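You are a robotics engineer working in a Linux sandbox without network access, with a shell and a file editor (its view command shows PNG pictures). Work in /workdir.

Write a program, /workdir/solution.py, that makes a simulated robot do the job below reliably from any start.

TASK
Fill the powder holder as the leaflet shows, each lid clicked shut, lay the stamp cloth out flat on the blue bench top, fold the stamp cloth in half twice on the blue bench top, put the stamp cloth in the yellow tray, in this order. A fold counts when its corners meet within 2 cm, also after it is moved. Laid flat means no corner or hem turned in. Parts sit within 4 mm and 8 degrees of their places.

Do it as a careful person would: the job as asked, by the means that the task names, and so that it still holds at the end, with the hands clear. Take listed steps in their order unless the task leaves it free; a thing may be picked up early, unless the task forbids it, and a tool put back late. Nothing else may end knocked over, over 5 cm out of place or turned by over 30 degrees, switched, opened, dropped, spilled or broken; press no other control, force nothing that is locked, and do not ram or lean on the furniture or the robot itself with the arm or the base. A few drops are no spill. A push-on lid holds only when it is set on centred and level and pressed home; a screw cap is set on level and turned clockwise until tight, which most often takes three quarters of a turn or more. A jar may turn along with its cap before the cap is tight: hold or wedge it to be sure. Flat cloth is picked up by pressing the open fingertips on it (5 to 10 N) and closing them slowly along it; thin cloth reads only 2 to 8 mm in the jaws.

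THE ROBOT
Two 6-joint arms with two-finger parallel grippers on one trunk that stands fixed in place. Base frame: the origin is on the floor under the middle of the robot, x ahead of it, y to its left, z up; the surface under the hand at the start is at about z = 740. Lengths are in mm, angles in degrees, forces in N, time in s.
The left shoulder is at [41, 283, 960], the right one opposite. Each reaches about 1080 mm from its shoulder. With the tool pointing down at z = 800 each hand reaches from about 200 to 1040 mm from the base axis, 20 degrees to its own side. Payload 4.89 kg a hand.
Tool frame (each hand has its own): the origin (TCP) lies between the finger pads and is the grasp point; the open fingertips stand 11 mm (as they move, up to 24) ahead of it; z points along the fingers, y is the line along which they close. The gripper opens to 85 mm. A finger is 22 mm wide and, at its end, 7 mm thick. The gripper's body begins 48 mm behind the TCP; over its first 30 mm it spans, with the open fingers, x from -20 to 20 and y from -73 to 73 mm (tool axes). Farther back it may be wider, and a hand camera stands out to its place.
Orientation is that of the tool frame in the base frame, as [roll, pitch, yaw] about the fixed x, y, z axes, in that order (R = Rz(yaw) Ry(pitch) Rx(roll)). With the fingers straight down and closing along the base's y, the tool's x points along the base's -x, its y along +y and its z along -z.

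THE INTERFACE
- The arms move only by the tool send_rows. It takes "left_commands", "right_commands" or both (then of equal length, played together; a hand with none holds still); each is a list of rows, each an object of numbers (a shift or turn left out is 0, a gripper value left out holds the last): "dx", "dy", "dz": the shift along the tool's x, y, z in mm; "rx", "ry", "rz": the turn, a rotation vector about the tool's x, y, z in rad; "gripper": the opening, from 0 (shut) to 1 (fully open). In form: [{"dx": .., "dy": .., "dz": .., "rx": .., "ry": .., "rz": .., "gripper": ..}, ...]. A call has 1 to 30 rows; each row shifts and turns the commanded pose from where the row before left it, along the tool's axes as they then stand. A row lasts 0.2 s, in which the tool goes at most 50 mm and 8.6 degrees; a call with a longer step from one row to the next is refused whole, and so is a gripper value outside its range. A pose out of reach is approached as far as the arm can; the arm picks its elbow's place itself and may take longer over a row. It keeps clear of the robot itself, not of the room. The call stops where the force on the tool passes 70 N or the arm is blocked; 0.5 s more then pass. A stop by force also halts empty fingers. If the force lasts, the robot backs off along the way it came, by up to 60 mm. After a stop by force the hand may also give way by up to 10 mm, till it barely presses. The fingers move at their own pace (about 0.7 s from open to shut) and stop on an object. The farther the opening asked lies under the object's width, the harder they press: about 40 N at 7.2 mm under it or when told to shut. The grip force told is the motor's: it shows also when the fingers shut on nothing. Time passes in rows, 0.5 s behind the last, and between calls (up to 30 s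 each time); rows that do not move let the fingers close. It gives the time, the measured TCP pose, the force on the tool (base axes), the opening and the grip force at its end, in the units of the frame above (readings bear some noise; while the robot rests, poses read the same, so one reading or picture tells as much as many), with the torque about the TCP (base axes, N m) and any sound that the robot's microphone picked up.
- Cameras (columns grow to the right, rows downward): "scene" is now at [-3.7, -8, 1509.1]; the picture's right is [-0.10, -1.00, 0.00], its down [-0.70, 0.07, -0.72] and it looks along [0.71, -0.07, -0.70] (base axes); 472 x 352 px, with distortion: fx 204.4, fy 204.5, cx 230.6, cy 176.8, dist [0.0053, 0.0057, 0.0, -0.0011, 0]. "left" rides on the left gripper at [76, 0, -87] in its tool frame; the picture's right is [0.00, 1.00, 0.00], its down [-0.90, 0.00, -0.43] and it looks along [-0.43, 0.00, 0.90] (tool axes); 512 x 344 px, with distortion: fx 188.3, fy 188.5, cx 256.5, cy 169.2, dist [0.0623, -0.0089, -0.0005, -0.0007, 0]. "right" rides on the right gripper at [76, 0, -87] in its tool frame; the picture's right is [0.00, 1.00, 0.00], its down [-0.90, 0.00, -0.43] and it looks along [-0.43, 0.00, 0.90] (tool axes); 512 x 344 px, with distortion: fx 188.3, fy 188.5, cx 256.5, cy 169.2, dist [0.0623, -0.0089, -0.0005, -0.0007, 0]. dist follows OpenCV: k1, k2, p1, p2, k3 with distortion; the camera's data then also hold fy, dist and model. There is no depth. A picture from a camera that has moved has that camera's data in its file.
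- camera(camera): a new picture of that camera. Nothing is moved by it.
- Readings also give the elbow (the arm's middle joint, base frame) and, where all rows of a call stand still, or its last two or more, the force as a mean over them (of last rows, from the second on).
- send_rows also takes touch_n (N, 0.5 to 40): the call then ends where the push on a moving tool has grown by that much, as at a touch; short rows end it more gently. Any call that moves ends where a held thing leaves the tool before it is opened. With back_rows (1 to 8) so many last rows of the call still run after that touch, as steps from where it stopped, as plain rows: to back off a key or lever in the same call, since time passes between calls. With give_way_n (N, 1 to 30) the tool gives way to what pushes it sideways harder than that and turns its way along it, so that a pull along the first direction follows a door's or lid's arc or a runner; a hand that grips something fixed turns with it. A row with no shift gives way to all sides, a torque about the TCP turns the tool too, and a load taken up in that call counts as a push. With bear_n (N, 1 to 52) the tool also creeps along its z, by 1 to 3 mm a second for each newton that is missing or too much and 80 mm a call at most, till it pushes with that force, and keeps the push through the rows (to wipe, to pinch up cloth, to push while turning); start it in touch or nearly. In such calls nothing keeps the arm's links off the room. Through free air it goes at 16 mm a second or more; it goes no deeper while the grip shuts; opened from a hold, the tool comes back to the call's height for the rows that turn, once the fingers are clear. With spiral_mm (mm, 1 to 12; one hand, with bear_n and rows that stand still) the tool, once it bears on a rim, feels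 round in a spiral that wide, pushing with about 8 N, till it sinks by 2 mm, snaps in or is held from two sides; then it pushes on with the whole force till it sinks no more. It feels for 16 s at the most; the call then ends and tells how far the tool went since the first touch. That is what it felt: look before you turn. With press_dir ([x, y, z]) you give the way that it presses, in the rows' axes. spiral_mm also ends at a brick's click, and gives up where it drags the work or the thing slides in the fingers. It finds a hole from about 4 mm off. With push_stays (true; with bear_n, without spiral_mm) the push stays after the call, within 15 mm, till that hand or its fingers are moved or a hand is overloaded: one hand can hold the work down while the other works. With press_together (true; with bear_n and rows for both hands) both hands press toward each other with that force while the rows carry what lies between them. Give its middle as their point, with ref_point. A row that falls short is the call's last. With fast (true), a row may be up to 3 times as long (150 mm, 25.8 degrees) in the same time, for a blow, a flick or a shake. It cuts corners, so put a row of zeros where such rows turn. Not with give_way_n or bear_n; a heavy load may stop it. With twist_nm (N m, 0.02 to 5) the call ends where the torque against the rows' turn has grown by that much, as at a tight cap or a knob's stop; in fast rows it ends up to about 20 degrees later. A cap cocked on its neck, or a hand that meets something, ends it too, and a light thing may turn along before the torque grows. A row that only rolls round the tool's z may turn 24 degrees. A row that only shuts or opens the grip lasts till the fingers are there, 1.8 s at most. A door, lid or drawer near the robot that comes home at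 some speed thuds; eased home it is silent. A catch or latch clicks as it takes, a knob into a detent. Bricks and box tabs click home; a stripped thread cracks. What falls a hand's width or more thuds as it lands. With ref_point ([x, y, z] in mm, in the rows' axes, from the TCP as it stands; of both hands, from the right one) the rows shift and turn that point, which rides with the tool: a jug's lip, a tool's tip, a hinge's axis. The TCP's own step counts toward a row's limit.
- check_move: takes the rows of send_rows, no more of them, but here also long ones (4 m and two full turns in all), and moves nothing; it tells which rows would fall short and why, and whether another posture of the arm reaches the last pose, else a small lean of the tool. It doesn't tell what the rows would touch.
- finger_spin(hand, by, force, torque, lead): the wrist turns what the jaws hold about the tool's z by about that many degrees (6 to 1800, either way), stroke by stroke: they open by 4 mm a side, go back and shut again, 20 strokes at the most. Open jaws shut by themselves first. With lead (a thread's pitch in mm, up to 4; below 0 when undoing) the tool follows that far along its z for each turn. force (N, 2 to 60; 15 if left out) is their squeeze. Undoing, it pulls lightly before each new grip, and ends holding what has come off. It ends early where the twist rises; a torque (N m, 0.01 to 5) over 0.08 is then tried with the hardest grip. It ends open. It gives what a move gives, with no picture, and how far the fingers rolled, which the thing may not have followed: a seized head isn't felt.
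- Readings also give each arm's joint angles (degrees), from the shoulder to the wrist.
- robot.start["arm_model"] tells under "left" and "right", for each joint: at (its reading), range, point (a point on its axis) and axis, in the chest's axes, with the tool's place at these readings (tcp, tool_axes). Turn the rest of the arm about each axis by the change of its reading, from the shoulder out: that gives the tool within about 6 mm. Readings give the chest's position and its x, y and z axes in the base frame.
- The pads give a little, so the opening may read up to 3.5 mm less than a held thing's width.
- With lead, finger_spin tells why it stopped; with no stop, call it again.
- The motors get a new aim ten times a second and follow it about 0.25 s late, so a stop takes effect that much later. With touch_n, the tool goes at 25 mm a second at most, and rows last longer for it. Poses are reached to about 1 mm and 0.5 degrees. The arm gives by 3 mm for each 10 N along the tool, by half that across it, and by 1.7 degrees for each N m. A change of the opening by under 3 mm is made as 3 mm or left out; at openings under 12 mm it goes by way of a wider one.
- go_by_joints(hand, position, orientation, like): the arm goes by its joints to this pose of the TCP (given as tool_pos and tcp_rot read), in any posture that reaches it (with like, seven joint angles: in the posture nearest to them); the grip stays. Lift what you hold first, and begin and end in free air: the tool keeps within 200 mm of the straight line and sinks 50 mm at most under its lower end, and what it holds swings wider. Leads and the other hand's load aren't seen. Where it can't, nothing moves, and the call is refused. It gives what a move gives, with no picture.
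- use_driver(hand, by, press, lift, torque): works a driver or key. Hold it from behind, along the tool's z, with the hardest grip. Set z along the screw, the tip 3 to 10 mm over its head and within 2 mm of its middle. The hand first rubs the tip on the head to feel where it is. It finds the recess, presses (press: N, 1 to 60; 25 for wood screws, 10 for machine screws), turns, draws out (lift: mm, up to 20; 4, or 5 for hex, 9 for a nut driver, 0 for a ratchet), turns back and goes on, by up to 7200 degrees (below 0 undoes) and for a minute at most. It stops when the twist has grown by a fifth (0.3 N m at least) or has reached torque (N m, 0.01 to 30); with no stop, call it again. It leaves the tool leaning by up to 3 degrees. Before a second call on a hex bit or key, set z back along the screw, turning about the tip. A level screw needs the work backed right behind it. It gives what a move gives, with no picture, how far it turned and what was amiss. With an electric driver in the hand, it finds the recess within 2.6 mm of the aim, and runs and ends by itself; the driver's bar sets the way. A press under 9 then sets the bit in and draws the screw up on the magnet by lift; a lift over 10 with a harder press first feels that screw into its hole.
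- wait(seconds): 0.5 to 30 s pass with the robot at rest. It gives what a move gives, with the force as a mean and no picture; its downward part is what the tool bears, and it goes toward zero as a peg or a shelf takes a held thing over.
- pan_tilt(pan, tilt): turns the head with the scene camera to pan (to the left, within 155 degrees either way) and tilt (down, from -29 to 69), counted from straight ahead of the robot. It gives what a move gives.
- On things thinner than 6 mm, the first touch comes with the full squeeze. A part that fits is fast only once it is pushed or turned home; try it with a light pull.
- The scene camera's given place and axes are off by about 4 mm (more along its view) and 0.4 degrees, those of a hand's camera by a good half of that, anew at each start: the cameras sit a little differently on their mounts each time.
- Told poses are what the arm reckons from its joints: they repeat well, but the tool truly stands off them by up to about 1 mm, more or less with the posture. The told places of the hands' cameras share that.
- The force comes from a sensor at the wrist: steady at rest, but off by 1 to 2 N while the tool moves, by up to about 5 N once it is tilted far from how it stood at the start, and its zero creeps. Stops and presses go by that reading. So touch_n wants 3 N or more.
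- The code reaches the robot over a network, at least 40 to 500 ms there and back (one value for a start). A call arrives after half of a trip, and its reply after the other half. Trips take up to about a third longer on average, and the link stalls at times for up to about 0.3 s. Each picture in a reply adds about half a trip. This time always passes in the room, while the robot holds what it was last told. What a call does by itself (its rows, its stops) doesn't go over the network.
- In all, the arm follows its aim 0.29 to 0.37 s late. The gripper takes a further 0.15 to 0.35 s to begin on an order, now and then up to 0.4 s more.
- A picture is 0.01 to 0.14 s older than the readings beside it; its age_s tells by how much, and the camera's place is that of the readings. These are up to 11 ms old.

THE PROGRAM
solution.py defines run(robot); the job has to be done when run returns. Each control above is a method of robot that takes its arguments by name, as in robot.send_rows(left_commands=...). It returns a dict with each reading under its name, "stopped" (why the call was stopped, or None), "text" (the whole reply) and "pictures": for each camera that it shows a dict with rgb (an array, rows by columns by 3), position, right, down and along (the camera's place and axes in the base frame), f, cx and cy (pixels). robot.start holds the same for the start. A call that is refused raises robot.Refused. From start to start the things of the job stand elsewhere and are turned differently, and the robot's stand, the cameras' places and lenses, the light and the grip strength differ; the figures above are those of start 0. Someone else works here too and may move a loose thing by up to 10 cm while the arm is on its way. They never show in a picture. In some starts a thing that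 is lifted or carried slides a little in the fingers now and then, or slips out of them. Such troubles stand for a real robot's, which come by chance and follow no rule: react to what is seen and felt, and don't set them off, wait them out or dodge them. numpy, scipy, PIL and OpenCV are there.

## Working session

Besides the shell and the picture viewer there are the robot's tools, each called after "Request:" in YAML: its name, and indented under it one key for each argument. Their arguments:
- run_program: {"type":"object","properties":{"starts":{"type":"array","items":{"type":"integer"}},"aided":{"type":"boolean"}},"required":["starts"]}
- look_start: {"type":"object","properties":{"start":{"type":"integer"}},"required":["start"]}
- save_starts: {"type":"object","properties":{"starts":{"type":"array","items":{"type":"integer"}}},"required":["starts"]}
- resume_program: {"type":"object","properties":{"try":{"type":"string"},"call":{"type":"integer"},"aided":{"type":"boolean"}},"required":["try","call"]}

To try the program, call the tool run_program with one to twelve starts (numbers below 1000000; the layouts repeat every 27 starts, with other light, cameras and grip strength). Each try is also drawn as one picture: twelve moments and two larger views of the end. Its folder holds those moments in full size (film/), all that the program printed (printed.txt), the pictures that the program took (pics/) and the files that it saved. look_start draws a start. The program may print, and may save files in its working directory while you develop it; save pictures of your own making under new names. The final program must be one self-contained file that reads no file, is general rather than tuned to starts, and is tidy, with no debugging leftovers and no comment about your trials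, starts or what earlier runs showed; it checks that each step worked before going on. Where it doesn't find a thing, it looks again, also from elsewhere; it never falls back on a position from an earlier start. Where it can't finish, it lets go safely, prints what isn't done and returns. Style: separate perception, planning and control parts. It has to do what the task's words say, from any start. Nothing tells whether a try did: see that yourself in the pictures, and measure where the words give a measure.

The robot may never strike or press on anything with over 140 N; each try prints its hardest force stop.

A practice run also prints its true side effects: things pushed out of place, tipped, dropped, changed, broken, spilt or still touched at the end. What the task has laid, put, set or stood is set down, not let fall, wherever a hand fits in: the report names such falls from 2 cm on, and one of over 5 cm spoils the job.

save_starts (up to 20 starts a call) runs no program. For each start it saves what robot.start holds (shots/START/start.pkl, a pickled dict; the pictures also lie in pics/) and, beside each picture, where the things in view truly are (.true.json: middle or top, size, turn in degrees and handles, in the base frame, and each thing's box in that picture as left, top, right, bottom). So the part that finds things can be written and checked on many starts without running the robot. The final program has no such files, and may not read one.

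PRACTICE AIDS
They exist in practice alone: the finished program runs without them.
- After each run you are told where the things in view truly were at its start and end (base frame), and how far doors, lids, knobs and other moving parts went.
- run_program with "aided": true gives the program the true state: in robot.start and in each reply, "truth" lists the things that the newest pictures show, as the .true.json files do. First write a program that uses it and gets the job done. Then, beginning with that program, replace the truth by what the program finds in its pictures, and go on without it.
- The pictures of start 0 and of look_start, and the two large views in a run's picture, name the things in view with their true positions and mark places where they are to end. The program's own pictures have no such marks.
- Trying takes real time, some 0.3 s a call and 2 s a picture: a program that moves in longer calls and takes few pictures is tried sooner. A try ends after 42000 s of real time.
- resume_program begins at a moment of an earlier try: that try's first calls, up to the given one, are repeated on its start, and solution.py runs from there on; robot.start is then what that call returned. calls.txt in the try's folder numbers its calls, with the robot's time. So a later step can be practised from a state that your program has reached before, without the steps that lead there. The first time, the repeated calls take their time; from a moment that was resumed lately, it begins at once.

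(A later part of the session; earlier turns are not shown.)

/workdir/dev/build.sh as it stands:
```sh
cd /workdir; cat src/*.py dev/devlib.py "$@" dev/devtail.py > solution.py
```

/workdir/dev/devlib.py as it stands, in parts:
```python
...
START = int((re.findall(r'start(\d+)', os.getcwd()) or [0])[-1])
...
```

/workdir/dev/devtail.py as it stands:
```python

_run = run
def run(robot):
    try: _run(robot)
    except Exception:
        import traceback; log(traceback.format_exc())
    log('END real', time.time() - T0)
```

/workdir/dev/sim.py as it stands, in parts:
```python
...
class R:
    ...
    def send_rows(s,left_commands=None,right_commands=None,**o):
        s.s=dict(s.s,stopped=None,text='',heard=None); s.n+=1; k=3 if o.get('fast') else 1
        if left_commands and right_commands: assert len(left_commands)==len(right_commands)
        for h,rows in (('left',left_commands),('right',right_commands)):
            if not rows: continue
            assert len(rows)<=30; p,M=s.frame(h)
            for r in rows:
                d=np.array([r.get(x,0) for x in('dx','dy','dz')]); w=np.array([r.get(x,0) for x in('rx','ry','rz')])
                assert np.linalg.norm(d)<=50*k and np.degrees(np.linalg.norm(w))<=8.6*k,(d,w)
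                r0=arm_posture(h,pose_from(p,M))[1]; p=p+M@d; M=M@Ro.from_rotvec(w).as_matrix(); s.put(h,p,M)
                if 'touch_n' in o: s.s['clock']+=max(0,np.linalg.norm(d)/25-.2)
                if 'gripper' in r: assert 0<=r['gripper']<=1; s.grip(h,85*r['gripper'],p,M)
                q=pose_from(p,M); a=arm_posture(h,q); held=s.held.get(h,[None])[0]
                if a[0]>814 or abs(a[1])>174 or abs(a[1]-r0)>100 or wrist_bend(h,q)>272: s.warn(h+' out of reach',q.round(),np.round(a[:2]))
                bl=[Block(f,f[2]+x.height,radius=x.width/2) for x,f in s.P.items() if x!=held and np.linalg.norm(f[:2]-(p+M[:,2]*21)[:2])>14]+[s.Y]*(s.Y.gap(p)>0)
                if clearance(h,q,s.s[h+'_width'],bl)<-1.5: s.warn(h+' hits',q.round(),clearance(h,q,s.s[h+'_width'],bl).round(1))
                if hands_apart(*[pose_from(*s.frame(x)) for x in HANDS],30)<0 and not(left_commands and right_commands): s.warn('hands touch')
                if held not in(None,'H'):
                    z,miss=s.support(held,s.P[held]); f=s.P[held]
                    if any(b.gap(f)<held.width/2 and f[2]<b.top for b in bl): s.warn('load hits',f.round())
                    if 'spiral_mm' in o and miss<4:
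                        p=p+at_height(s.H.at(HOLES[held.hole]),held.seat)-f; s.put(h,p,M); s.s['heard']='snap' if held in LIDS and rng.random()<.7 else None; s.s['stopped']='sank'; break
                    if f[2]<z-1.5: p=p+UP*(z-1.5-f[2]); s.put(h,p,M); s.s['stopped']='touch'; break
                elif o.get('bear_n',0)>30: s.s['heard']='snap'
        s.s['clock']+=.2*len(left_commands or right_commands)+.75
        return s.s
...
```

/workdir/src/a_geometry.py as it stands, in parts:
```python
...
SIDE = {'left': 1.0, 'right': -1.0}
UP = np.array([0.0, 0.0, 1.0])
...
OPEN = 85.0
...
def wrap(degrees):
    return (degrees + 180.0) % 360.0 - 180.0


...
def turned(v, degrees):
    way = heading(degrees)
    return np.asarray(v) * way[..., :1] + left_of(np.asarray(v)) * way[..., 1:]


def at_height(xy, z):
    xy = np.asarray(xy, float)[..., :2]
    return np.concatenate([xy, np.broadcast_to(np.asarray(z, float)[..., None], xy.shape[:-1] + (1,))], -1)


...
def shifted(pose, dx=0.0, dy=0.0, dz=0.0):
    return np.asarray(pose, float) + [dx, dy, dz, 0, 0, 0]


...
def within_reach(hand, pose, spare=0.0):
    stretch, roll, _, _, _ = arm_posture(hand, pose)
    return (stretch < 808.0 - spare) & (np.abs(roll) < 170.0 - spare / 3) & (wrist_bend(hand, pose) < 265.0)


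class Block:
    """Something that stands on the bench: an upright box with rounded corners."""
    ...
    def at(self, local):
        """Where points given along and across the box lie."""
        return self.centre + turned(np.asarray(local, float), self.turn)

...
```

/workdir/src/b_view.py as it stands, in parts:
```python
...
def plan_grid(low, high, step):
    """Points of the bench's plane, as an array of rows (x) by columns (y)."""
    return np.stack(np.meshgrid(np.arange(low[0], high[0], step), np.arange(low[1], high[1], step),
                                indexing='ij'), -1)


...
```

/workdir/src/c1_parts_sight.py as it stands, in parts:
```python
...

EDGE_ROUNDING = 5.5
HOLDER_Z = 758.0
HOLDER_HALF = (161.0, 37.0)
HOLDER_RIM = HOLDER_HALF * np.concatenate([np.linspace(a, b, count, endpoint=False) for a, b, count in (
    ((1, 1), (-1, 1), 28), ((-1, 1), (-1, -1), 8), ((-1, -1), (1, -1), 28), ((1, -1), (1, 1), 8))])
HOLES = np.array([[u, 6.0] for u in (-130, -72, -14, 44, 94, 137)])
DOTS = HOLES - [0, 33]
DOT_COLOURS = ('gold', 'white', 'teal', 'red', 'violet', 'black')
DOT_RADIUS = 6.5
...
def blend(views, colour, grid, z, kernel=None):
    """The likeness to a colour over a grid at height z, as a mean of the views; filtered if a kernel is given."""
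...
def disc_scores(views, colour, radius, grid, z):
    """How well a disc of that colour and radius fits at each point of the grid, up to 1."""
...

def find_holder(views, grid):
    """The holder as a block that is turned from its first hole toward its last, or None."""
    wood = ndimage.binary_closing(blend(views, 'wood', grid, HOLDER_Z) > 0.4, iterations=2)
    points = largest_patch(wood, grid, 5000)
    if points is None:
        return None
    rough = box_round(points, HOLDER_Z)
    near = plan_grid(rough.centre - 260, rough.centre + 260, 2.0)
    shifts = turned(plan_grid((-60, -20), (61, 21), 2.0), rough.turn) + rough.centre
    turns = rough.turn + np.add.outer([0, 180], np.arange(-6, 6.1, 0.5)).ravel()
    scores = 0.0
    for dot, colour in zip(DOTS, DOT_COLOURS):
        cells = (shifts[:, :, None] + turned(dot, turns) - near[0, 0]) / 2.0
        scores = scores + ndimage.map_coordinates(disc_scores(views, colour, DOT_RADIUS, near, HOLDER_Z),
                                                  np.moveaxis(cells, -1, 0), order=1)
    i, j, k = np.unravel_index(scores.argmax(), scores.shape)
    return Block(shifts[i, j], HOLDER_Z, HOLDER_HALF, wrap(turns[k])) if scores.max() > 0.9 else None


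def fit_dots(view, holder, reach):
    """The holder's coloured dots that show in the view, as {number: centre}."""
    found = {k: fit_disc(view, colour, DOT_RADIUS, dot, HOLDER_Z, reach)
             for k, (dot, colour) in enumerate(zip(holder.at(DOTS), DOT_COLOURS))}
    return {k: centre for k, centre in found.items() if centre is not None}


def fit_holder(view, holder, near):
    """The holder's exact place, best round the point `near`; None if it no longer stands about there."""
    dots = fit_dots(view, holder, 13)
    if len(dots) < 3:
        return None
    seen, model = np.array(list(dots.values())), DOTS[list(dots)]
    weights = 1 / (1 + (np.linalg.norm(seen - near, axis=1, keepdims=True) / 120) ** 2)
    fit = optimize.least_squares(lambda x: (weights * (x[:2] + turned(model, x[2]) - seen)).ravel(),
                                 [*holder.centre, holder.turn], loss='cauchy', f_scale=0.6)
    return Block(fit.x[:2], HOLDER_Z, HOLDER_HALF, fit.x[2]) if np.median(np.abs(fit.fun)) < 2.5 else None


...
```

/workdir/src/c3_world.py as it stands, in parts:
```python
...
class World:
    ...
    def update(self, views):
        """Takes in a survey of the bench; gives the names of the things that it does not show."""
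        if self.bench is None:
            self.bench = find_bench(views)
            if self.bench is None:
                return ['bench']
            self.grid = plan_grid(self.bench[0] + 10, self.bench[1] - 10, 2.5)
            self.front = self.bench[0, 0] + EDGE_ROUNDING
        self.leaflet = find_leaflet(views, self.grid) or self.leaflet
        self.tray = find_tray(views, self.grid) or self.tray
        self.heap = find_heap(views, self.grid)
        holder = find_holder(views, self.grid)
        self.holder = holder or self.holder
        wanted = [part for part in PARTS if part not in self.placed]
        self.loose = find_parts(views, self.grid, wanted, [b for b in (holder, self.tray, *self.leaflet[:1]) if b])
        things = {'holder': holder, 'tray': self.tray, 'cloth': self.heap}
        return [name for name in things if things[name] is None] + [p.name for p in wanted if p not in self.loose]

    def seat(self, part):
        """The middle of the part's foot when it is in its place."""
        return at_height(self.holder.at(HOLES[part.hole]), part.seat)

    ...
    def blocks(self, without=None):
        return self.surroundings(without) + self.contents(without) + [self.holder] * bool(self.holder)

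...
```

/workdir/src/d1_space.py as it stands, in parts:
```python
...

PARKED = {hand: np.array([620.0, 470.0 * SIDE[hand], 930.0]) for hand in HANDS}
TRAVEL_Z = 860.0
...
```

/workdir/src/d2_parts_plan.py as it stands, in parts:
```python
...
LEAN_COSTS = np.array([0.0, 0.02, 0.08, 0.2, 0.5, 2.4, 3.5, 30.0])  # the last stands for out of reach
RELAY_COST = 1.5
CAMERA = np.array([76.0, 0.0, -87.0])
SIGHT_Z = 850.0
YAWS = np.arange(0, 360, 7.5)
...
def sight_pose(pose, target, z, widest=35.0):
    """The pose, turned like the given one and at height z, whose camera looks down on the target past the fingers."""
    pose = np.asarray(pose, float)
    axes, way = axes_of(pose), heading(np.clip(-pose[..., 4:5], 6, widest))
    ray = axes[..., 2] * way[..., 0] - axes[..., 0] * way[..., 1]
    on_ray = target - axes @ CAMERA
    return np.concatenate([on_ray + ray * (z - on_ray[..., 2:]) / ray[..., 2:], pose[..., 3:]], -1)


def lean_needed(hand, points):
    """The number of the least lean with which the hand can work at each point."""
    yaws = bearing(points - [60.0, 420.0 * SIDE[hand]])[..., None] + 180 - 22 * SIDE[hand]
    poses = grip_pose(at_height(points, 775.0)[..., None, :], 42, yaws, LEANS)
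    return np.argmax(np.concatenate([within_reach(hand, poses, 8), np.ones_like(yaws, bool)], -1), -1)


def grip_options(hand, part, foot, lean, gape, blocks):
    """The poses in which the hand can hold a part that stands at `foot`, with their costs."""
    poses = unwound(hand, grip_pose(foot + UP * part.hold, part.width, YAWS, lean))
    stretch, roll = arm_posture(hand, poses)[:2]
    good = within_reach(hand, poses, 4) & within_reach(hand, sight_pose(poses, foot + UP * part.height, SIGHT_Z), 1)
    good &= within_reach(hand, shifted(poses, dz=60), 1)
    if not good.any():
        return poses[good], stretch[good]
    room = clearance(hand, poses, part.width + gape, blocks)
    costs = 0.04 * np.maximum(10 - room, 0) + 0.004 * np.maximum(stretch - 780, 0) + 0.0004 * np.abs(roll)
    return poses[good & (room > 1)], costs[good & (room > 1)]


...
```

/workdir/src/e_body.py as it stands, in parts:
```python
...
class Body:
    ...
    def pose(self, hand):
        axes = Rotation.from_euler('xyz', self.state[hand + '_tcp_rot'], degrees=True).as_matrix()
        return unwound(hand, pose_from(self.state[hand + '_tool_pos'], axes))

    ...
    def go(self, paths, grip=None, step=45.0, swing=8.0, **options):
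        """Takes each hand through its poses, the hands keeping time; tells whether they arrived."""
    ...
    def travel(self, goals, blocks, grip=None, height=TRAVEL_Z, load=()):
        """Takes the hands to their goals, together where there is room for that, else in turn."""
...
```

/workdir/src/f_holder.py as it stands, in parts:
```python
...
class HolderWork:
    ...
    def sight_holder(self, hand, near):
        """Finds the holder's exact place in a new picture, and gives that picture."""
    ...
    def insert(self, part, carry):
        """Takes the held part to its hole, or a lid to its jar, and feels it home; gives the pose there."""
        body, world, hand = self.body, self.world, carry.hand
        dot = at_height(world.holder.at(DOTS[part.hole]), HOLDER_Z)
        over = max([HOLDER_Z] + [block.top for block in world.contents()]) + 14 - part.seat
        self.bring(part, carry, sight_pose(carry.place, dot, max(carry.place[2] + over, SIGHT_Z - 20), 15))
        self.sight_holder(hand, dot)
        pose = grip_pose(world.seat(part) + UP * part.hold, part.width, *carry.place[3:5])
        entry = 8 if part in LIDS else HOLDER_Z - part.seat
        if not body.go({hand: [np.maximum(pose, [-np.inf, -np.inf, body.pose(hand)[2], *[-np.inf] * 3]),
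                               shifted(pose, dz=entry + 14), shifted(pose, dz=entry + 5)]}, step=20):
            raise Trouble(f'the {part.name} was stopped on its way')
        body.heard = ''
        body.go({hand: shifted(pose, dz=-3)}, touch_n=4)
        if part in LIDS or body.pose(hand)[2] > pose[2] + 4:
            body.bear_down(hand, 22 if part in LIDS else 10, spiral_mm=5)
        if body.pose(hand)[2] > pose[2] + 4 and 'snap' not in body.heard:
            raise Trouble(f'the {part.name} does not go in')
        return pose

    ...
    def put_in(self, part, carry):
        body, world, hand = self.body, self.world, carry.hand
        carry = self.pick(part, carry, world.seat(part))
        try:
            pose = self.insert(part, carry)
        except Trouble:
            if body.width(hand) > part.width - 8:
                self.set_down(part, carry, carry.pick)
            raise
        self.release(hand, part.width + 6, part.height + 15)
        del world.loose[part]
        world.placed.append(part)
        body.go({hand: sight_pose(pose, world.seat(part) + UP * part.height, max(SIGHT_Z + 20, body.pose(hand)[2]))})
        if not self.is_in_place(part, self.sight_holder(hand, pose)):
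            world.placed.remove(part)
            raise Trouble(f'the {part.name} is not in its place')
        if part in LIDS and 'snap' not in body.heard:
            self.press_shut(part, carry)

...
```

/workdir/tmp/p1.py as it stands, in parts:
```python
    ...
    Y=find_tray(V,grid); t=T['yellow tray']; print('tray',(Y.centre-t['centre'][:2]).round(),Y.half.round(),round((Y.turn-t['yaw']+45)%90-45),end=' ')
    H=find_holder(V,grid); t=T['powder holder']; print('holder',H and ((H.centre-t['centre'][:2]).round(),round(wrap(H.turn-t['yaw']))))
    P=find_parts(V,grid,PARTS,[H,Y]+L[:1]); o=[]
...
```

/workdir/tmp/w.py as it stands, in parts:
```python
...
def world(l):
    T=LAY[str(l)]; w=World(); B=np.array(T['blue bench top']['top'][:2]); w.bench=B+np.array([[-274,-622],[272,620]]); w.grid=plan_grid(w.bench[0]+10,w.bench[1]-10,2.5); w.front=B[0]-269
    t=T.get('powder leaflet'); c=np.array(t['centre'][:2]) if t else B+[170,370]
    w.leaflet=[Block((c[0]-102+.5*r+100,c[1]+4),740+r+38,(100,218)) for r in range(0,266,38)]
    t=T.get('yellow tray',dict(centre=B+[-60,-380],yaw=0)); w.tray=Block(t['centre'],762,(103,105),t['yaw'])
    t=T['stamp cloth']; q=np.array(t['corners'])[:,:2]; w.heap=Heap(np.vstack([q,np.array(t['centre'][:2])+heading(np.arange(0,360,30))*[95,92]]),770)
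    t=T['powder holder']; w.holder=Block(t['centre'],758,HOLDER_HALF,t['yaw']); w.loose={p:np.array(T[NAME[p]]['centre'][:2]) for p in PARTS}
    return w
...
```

```bash
cd /workdir; sed -i 's/\*(s.Y.gap(p)>0)/*int(s.Y.gap(p)>0)/' dev/sim.py; python3 dev/sim.py 0 4000
```

```text
Trying again: the holder is not where it was.
Trying again: the holder is not where it was.
Trying again: the holder is not where it was.
Trying again: the holder is not where it was.
Trying again: the holder is not where it was.
Trying again: the holder is not where it was.
Trying again: the holder is not where it was.
0 calls 137 pics 73 clock 253 cpu 64 placed 1
survey [] pic 6 front 600.5 worst 0
mount right [2.22, 1.51, -2.45, -0.17, -0.09, 0.01]
holder [885.0, -45.0] -79 ? cost 0.6 t 37
mount left [0.24, -0.25, 2.23, 0.02, -0.05, -0.02]
   TROUBLE ('the holder is not where it was',) champagne jar l-0 err? w41.5 T[0.0, 0.0, -1.5] pic 19
survey [] pic 25 front 600.5 worst 0
   TROUBLE ('the holder is not where it was',) white jar l10 err? w41.5 pic 27
survey [] pic 33 front 600.5 worst 0
   TROUBLE ('the holder is not where it was',) white jar l10 err? w41.5 pic 35
survey [] pic 41 front 600.5 worst 0
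   TROUBLE ('the holder is not where it was',) white jar l10 err? w41.5 pic 43
survey [] pic 49 front 600.5 worst 0
   TROUBLE ('the holder is not where it was',) white jar l10 err? w41.5 pic 51
survey [] pic 57 front 600.5 worst 0
   TROUBLE ('the holder is not where it was',) white jar l10 err? w41.5 pic 59
survey [] pic 65 front 600.5 worst 0
   TROUBLE ('the holder is not where it was',) white jar l10 err? w41.5 pic 67
survey [] pic 73 front 600.5 worst 0
   TROUBLE (Trouble('the holder is not where it was'),)  pic 73
Traceback (most recent call last):
  File "/workdir/solution.py", line 1502, in persist
    step()
    ~~~~^^
  File "/workdir/solution.py", line 1517, in <lambda>
    persist(body, world, lambda: work.advance(part), lambda: part in world.placed, ['holder', part.name])
                                 ~~~~~~~~~~~~^^^^^^
  File "/workdir/solution.py", line 1569, in g
    r = f(self, *a, **k); after(self, r, *a, **k); return r
  File "/workdir/solution.py", line 1244, in advance
    self.put_in(part, carry)
    ~~~~~~~~~~~^^^^^^^^^^^^^
  File "/workdir/solution.py", line 1218, in put_in
    pose = self.insert(part, carry)
  File "/workdir/solution.py", line 1569, in g
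    r = f(self, *a, **k); after(self, r, *a, **k); return r
  File "/workdir/solution.py", line 1183, in insert
    self.sight_holder(hand, dot)
    ~~~~~~~~~~~~~~~~~^^^^^^^^^^^
  File "/workdir/solution.py", line 1569, in g
    r = f(self, *a, **k); after(self, r, *a, **k); return r
  File "/workdir/solution.py", line 1095, in sight_holder
    raise Trouble('the holder is not where it was')
Trouble: the holder is not where it was

During handling of the above exception, another exception occurred:

Traceback (most recent call last):
  File "/workdir/solution.py", line 1600, in run
    try: _run(robot)
         ~~~~^^^^^^^
  File "/workdir/solution.py", line 1525, in run
    fill_holder(body, world)
    ~~~~~~~~~~~^^^^^^^^^^^^^
  File "/workdir/solution.py", line 1517, in fill_holder
    persist(body, world, lambda: work.advance(part), lambda: part in world.placed, ['holder', part.name])
    ~~~~~~~^^^^^^^^^^^^^^^^^^^^^^^^^^^^^^^^^^^^^^^^^^^^^^^^^^^^^^^^^^^^^^^^^^^^^^^^^^^^^^^^^^^^^^^^^^^^^^
  File "/workdir/solution.py", line 1509, in persist
    raise Trouble(f'the {missing[0]} is not to be found' if missing else trouble)
Trouble: the holder is not where it was

END real 64.2
```

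```bash
cd /workdir; python3 - <<'E'
s=open('src/c1_parts_sight.py').read()
s=s.replace("    if len(dots) < 3:\n        return None\n    seen","    if len(dots) < 2:\n        return None\n    seen")
open('src/c1_parts_sight.py','w').write(s)
s=open('src/d2_parts_plan.py').read()
s=s.replace("np.clip(-pose[..., 4:5], 6, widest)","np.clip(-pose[..., 4:5], 4, widest)")
s=s.replace("def lean_needed(",'''def hole_sight(holder, hole, pose, z):
    """The pose, turned like the given one, that shows the dots by a hole past a held part."""
    target = at_height(holder.at(DOTS[[hole, hole + (1 if hole < 3 else -1)]].mean(0)), HOLDER_Z)
    return sight_pose(pose, target, z, 4 + 10 * np.sin(np.radians(pose[3] - holder.turn)) ** 2)


def lean_needed(''')
open('src/d2_parts_plan.py','w').write(s)
s=open('src/f_holder.py').read()
s=s.replace('''        dot = at_height(world.holder.at(DOTS[part.hole]), HOLDER_Z)
''','')
s=s.replace("sight_pose(carry.place, dot, max(carry.place[2] + over, SIGHT_Z - 20), 15))\n        self.sight_holder(hand, dot)","hole_sight(world.holder, part.hole, carry.place, max(carry.place[2] + over, 830)))\n        self.sight_holder(hand, world.seat(part))")
s=s.replace('''        body.go({hand: sight_pose(pose, world.seat(part) + UP * part.height, max(SIGHT_Z + 20, body.pose(hand)[2]))})
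''','''        top = world.seat(part) + UP * part.height
        body.travel({hand: sight_pose(pose, top, top[2] + 100, 20)}, world.blocks(), OPEN, SIGHT_Z)
''')
open('src/f_holder.py','w').write(s)
E
bash dev/build.sh dev/trace.py; python3 dev/sim.py 0 1500
```

```text
Trying again: the hands are in each other's way.
0 calls 143 pics 57 clock 273 cpu 43 placed 9
at(part))
  File "/workdir/solution.py", line 1575, in g
    r = f(self, *a, **k); after(self, r, *a, **k); return r
  File "/workdir/solution.py", line 1156, in pick
    body.go_alone(hand, sight_pose(carry.pick, top, SIGHT_Z), world.blocks(), OPEN, SIGHT_Z)
    ~~~~~~~~~~~~~^^^^^^^^^^^^^^^^^^^^^^^^^^^^^^^^^^^^^^^^^^^^^^^^^^^^^^^^^^^^^^^^^^^^^^^^^^^
  File "/workdir/solution.py", line 1045, in go_alone
    self.travel({hand: goal, other(hand): self.parked(other(hand))}, blocks, grip, height)
    ~~~~~~~~~~~^^^^^^^^^^^^^^^^^^^^^^^^^^^^^^^^^^^^^^^^^^^^^^^^^^^^^^^^^^^^^^^^^^^^^^^^^^^
  File "/workdir/solution.py", line 1037, in travel
    raise Trouble("the hands are in each other's way")
Trouble: the hands are in each other's way

During handling of the above exception, another exception occurred:

Traceback (most recent call last):
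  File "/workdir/solution.py", line 1606, in run
    try: _run(robot)
         ~~~~^^^^^^^
  File "/workdir/solution.py", line 1531, in run
    fill_holder(body, world)
    ~~~~~~~~~~~^^^^^^^^^^^^^
  File "/workdir/solution.py", line 1523, in fill_holder
    persist(body, world, lambda: work.advance(part), lambda: part in world.placed, ['holder', part.name])
    ~~~~~~~^^^^^^^^^^^^^^^^^^^^^^^^^^^^^^^^^^^^^^^^^^^^^^^^^^^^^^^^^^^^^^^^^^^^^^^^^^^^^^^^^^^^^^^^^^^^^^
  File "/workdir/solution.py", line 1515, in persist
    raise Trouble(f'the {missing[0]} is not to be found' if missing else trouble)
Trouble: the holder is not to be found

END real 42.9
```

```bash
cd /workdir
head -22 /tmp/mock/start0/log.txt; grep -n "Trouble\|^  File" /tmp/mock/start0/log.txt | head -5; wc -l src/*.py
```

```text
survey [] pic 6 front 600.5 worst 0
mount right [2.24, 1.49, -2.45, -0.16, -0.09, 0.02]
holder [885.0, -45.0] -79 ? cost 0.6 t 37
mount left [0.25, -0.22, 2.23, 0.02, -0.04, -0.02]
68 champagne jar l-0 err? w41.5 T[0.0, 0.0, -1.5] seen [0.4, 0.5]
87 white jar l10 err? w41.5 T[0.0, 0.0, -1.5] seen [0.1, -0.1]
107 teal jar l20 err? w41.5 T[0.0, 0.0, -1.5] seen [-0.0, -0.0]
130 ruby jar l20 err? w41.5 T[0.0, 0.0, -1.5] seen [-0.0, -0.0]
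161 gold lid l-0 err? w43.9 T[0.0, 0.0, 0.5] B22[-0.0, 0.1, 0.0] <> seen [-0.1, -0.1] pressed snap
183 white lid l10 err? w43.9 T[0.0, 0.0, 0.5] B22[-0.0, 0.0, 0.0]* <> seen [-0.1, 0.0]
207 teal lid l10 err? w43.9 T[0.0, 0.0, 0.5] B22[-0.0, 0.1, 0.0]* <> seen [-0.1, -0.0]
231 red lid l20 err? w43.9 T[0.0, 0.0, 0.5] B22[0.1, 0.0, 0.0]* <> seen [-0.1, -0.0]
255 dabber r10 err? w21.5 T[0.0, 0.0, -1.5] seen [0.1, -0.0]
   TROUBLE ("the hands are in each other's way",)  pic 43
survey ['holder'] pic 49 front 600.5 worst 0
survey ['holder'] pic 57 front 600.5 worst 0
   TROUBLE ('the holder is not to be found',)  pic 57
Traceback (most recent call last):
  File "/workdir/solution.py", line 1508, in persist
    step()
    ~~~~^^
  File "/workdir/solution.py", line 1523, in <lambda>
19:  File "/workdir/solution.py", line 1508, in persist
22:  File "/workdir/solution.py", line 1523, in <lambda>
25:  File "/workdir/solution.py", line 1575, in g
27:  File "/workdir/solution.py", line 1250, in advance
30:  File "/workdir/solution.py", line 1221, in put_in
  160 src/a_geometry.py
   88 src/b_view.py
  196 src/c1_parts_sight.py
  103 src/c2_cloth_sight.py
   59 src/c3_world.py
   60 src/d1_space.py
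  187 src/d2_parts_plan.py
   85 src/d3_cloth_plan.py
  107 src/e_body.py
  208 src/f_holder.py
  235 src/g_cloth.py
   43 src/h_main.py
 1531 total
```

```bash
cd /workdir; python3 - <<'E'
s=open('src/c1_parts_sight.py').read()
a=s.index('def find_holder'); b=s.index('def fit_dots')
s=s[:a]+'''def find_holder(views, grid, placed):
    """The holder with the placed parts, as a block that is turned from its first hole toward its last; or None."""
    wood = blend(views, 'wood', grid, HOLDER_Z)
    marks = [(wood, HOLDER_RIM[::3] * [0.97, 0.87]), (-wood, HOLDER_RIM[::3] * [1.05, 1.22])]
    marks += [(0.3 * disc_scores(views, colour, DOT_RADIUS, grid, HOLDER_Z).clip(0), dot[None])
              for dot, colour in zip(DOTS, DOT_COLOURS)]
    marks += [(0.2 * disc_scores(views, part.colour, part.disc, grid, part.seat + part.height), HOLES[[part.hole]])
              for part in placed]

    def best(centres, turns):
        scores = sum(ndimage.map_coordinates(image, np.moveaxis(
            (centres[:, None, None] + turned(points, turns[:, None]) - grid[0, 0]) / GRID_STEP, -1, 0), order=1).mean(-1)
            for image, points in marks)
        i, j = np.unravel_index(scores.argmax(), scores.shape)
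        return scores[i, j], centres[i], turns[j]

    middles = grid[::2, ::2][ndimage.uniform_filter(wood, 30)[::2, ::2] > 0.15]
    if not len(middles):
        return None
    _, centre, turn = best(middles, np.arange(0.0, 360, 3))
    score, centre, turn = best(plan_grid(centre - 8, centre + 8, 1.0).reshape(-1, 2), turn + np.arange(-3, 3, 0.5))
    return Block(centre, HOLDER_Z, HOLDER_HALF, wrap(turn)) if score > 0.6 else None


'''+s[b:]
s=s.replace("EDGE_ROUNDING = 5.5","GRID_STEP = 2.5\nEDGE_ROUNDING = 5.5")
open('src/c1_parts_sight.py','w').write(s)
s=open('src/c3_world.py').read()
s=s.replace("find_holder(views, self.grid)","find_holder(views, self.grid, self.placed)").replace("2.5","GRID_STEP")
open('src/c3_world.py','w').write(s)
s=open('src/d2_parts_plan.py').read()
s=s.replace("    return np.argmax(np.concatenate([within_reach(hand, poses, 8), np.ones_like(yaws, bool)], -1), -1)","    good = within_reach(hand, poses, 8) & (points[..., 1:] * SIDE[hand] > -CROSSING)\n    return np.argmax(np.concatenate([good, np.ones_like(yaws, bool)], -1), -1)")
s=s.replace("good &= within_reach(hand, shifted(poses, dz=60), 1)","good &= within_reach(hand, shifted(poses, dz=60), 1) & (foot[1] * SIDE[hand] > -CROSSING - 10)")
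s=s.replace("RELAY_COST = 1.5\n","RELAY_COST = 1.5\nCROSSING = 260.0  # how far a hand works on the other hand's side\n")
open('src/d2_parts_plan.py','w').write(s)
s=open('src/d1_space.py').read()
s=s.replace("[620.0, 470.0 * SIDE[hand], 930.0]","[570.0, 490.0 * SIDE[hand], 930.0]")
open('src/d1_space.py','w').write(s)
E
sed -i 's/find_holder(V,grid)/find_holder(V,grid,[])/' tmp/p1.py; python3 tmp/p1.py | sed 's/.*holder/H/' | cut -c1-170 & bash dev/build.sh dev/trace.py; python3 dev/sim.py 0 300; wait
```

```text
Trying again: there is no free way for the hand.
0 calls 181 pics 50 clock 335 cpu 46 placed 10
in HANDS}, world.blocks(), OPEN)
    ~~~~~~~~~~~^^^^^^^^^^^^^^^^^^^^^^^^^^^^^^^^^^^^^^^^^^^^^^^^^^^^^^^^^^^^^^^^^^^^^^^^^^^^^^^^^^^^^^
  File "/workdir/solution.py", line 1031, in travel
    raise Trouble('there is no free way for the hand')
Trouble: there is no free way for the hand

END real 46.5

H (array([-7., -2.]), 0)
     9 0.79/0.69 | 6 0.86/0.63 | 4 0.82/0.48 | 5 0.93/0.62 | 3 0.98/0.82 | 5 0.92/0.73 | 4 0.85/0.76 | 4 0.94/0.66 | 6 1.04/0.44 | 7 0.98/0.56 11
H (array([ 2., -4.]), 0)
     5 0.85/0.53 | 2 0.78/0.65 | 4 0.82/0.52 | 9 0.78/0.53 | 1 0.91/0.66 | 2 0.84/0.70 | 1 0.82/0.84 | 7 0.82/0.75 | 1 0.94/0.41 | 4 0.81/0.41 9
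H (array([-6., -2.]), 0)
     5 0.74/0.69 | 7 0.72/0.59 | 6 0.71/0.46 | 4 0.80/0.61 | 4 0.95/0.70 | 4 0.88/0.84 | 3 0.81/0.73 | 5 0.86/0.71 | 3 0.90/0.41 | 8 0.86/0.61 12
H (array([-6., -5.]), 0)
     5 0.81/0.65 | 1 0.79/0.52 | 2 0.79/0.47 | 2 0.89/0.52 | 0 0.94/0.79 | 1 0.86/0.73 | 0 0.80/0.83 | 0 0.86/0.77 | 3 0.84/0.41 | 4 0.66/0.59 11
H (array([-5., -2.]), -1)
     6 0.89/0.51 | 5 0.88/0.58 | 6 0.89/0.67 | 4 0.81/0.54 | 2 0.95/0.69 | 4 0.93/0.75 | 3 0.92/0.69 | 4 0.88/0.71 | 7 1.08/0.42 | 2 0.83/0.35 9
H (array([2., 0.]), 0)
     10 0.75/0.57 | 5 0.78/0.62 | 5 0.80/0.53 | 7 0.81/0.66 | 6 0.90/0.80 | 4 0.87/0.83 | 6 0.79/0.78 | 4 0.94/0.78 | 5 0.93/0.42 | 5 0.68/0.42 9
H (array([-2.,  0.]), 0)
     10 0.78/0.54 | 1 0.78/0.59 | 9 0.69/0.57 | 3 0.78/0.46 | 2 0.86/0.71 | 2 0.89/0.75 | 6 0.87/0.83 | 7 0.76/0.74 | 8 0.58/0.42 | 8 0.94/0.32 10
H (array([-4., -2.]), -1)
     3 0.82/0.59 | 9 0.76/0.64 | 7 0.84/0.55 | 5 0.94/0.53 | 5 0.95/0.73 | 3 0.95/0.74 | 5 0.88/0.76 | 4 0.90/0.75 | 7 1.00/0.42 | 8 0.98/0.33 10
H (array([-7., -2.]), 2)
     3 0.71/0.49 | 5 0.71/0.60 | 9 0.60/0.57 | 2 0.73/0.49 | 3 0.86/0.81 | 4 0.81/0.85 | 2 0.80/0.76 | 5 0.78/0.76 | 2 0.85/0.47 | 4 1.09/0.39 10
H (array([-7., -1.]), 1)
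     8 0.84/0.52 | 3 0.75/0.60 | 4 0.71/0.42 | 6 0.79/0.55 | 3 0.91/0.76 | 6 0.92/0.67 | 5 0.75/0.73 | 3 0.80/0.70 | 3 0.82/0.41 | 9 0.93/0.32 10
H (array([1., 0.]), 0)
     1 0.68/0.55 | 1 0.76/0.60 | 3 0.77/0.62 | 3 0.85/0.65 | 2 0.89/0.79 | 2 0.86/0.84 | 3 0.90/0.82 | 2 0.94/0.77 | 11 0.79/0.41 | 2 0.69/0.34 10
H (array([0., 1.]), 0)
     3 0.81/0.53 | 2 0.73/0.61 | 5 0.75/0.57 | 2 0.86/0.56 | 4 0.94/0.68 | 2 0.88/0.67 | 1 0.82/0.82 | 0 0.86/0.65 | 2 0.84/0.42 | 8 0.73/0.42 10
```

```bash
cd /workdir; ls; wc -l src/* dev/*
```

```text
dev
pics
runs
shots
solution.py
src
start0
tmp
   160 src/a_geometry.py
    88 src/b_view.py
   202 src/c1_parts_sight.py
   103 src/c2_cloth_sight.py
    59 src/c3_world.py
    60 src/d1_space.py
   189 src/d2_parts_plan.py
    85 src/d3_cloth_plan.py
   107 src/e_body.py
   208 src/f_holder.py
   235 src/g_cloth.py
    43 src/h_main.py
    37 dev/base0.py
    29 dev/body0.py
    40 dev/bot1.py
     1 dev/build.sh
    18 dev/cam0.py
    41 dev/clothlib.py
    30 dev/devlib.py
     7 dev/devtail.py
    21 dev/e1.py
    50 dev/e10.py
    41 dev/e2.py
    17 dev/e3.py
    37 dev/e4.py
    46 dev/e5.py
    32 dev/e6.py
    73 dev/e7.py
    59 dev/e8.py
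    71 dev/e9.py
    15 dev/f1.py
    22 dev/kin.py
    72 dev/lab.py
    33 dev/mock0.py
    13 dev/mock1.py
    13 dev/mock2.py
    28 dev/mock3.py
    99 dev/sim.py
    41 dev/trace.py
  2525 total
```

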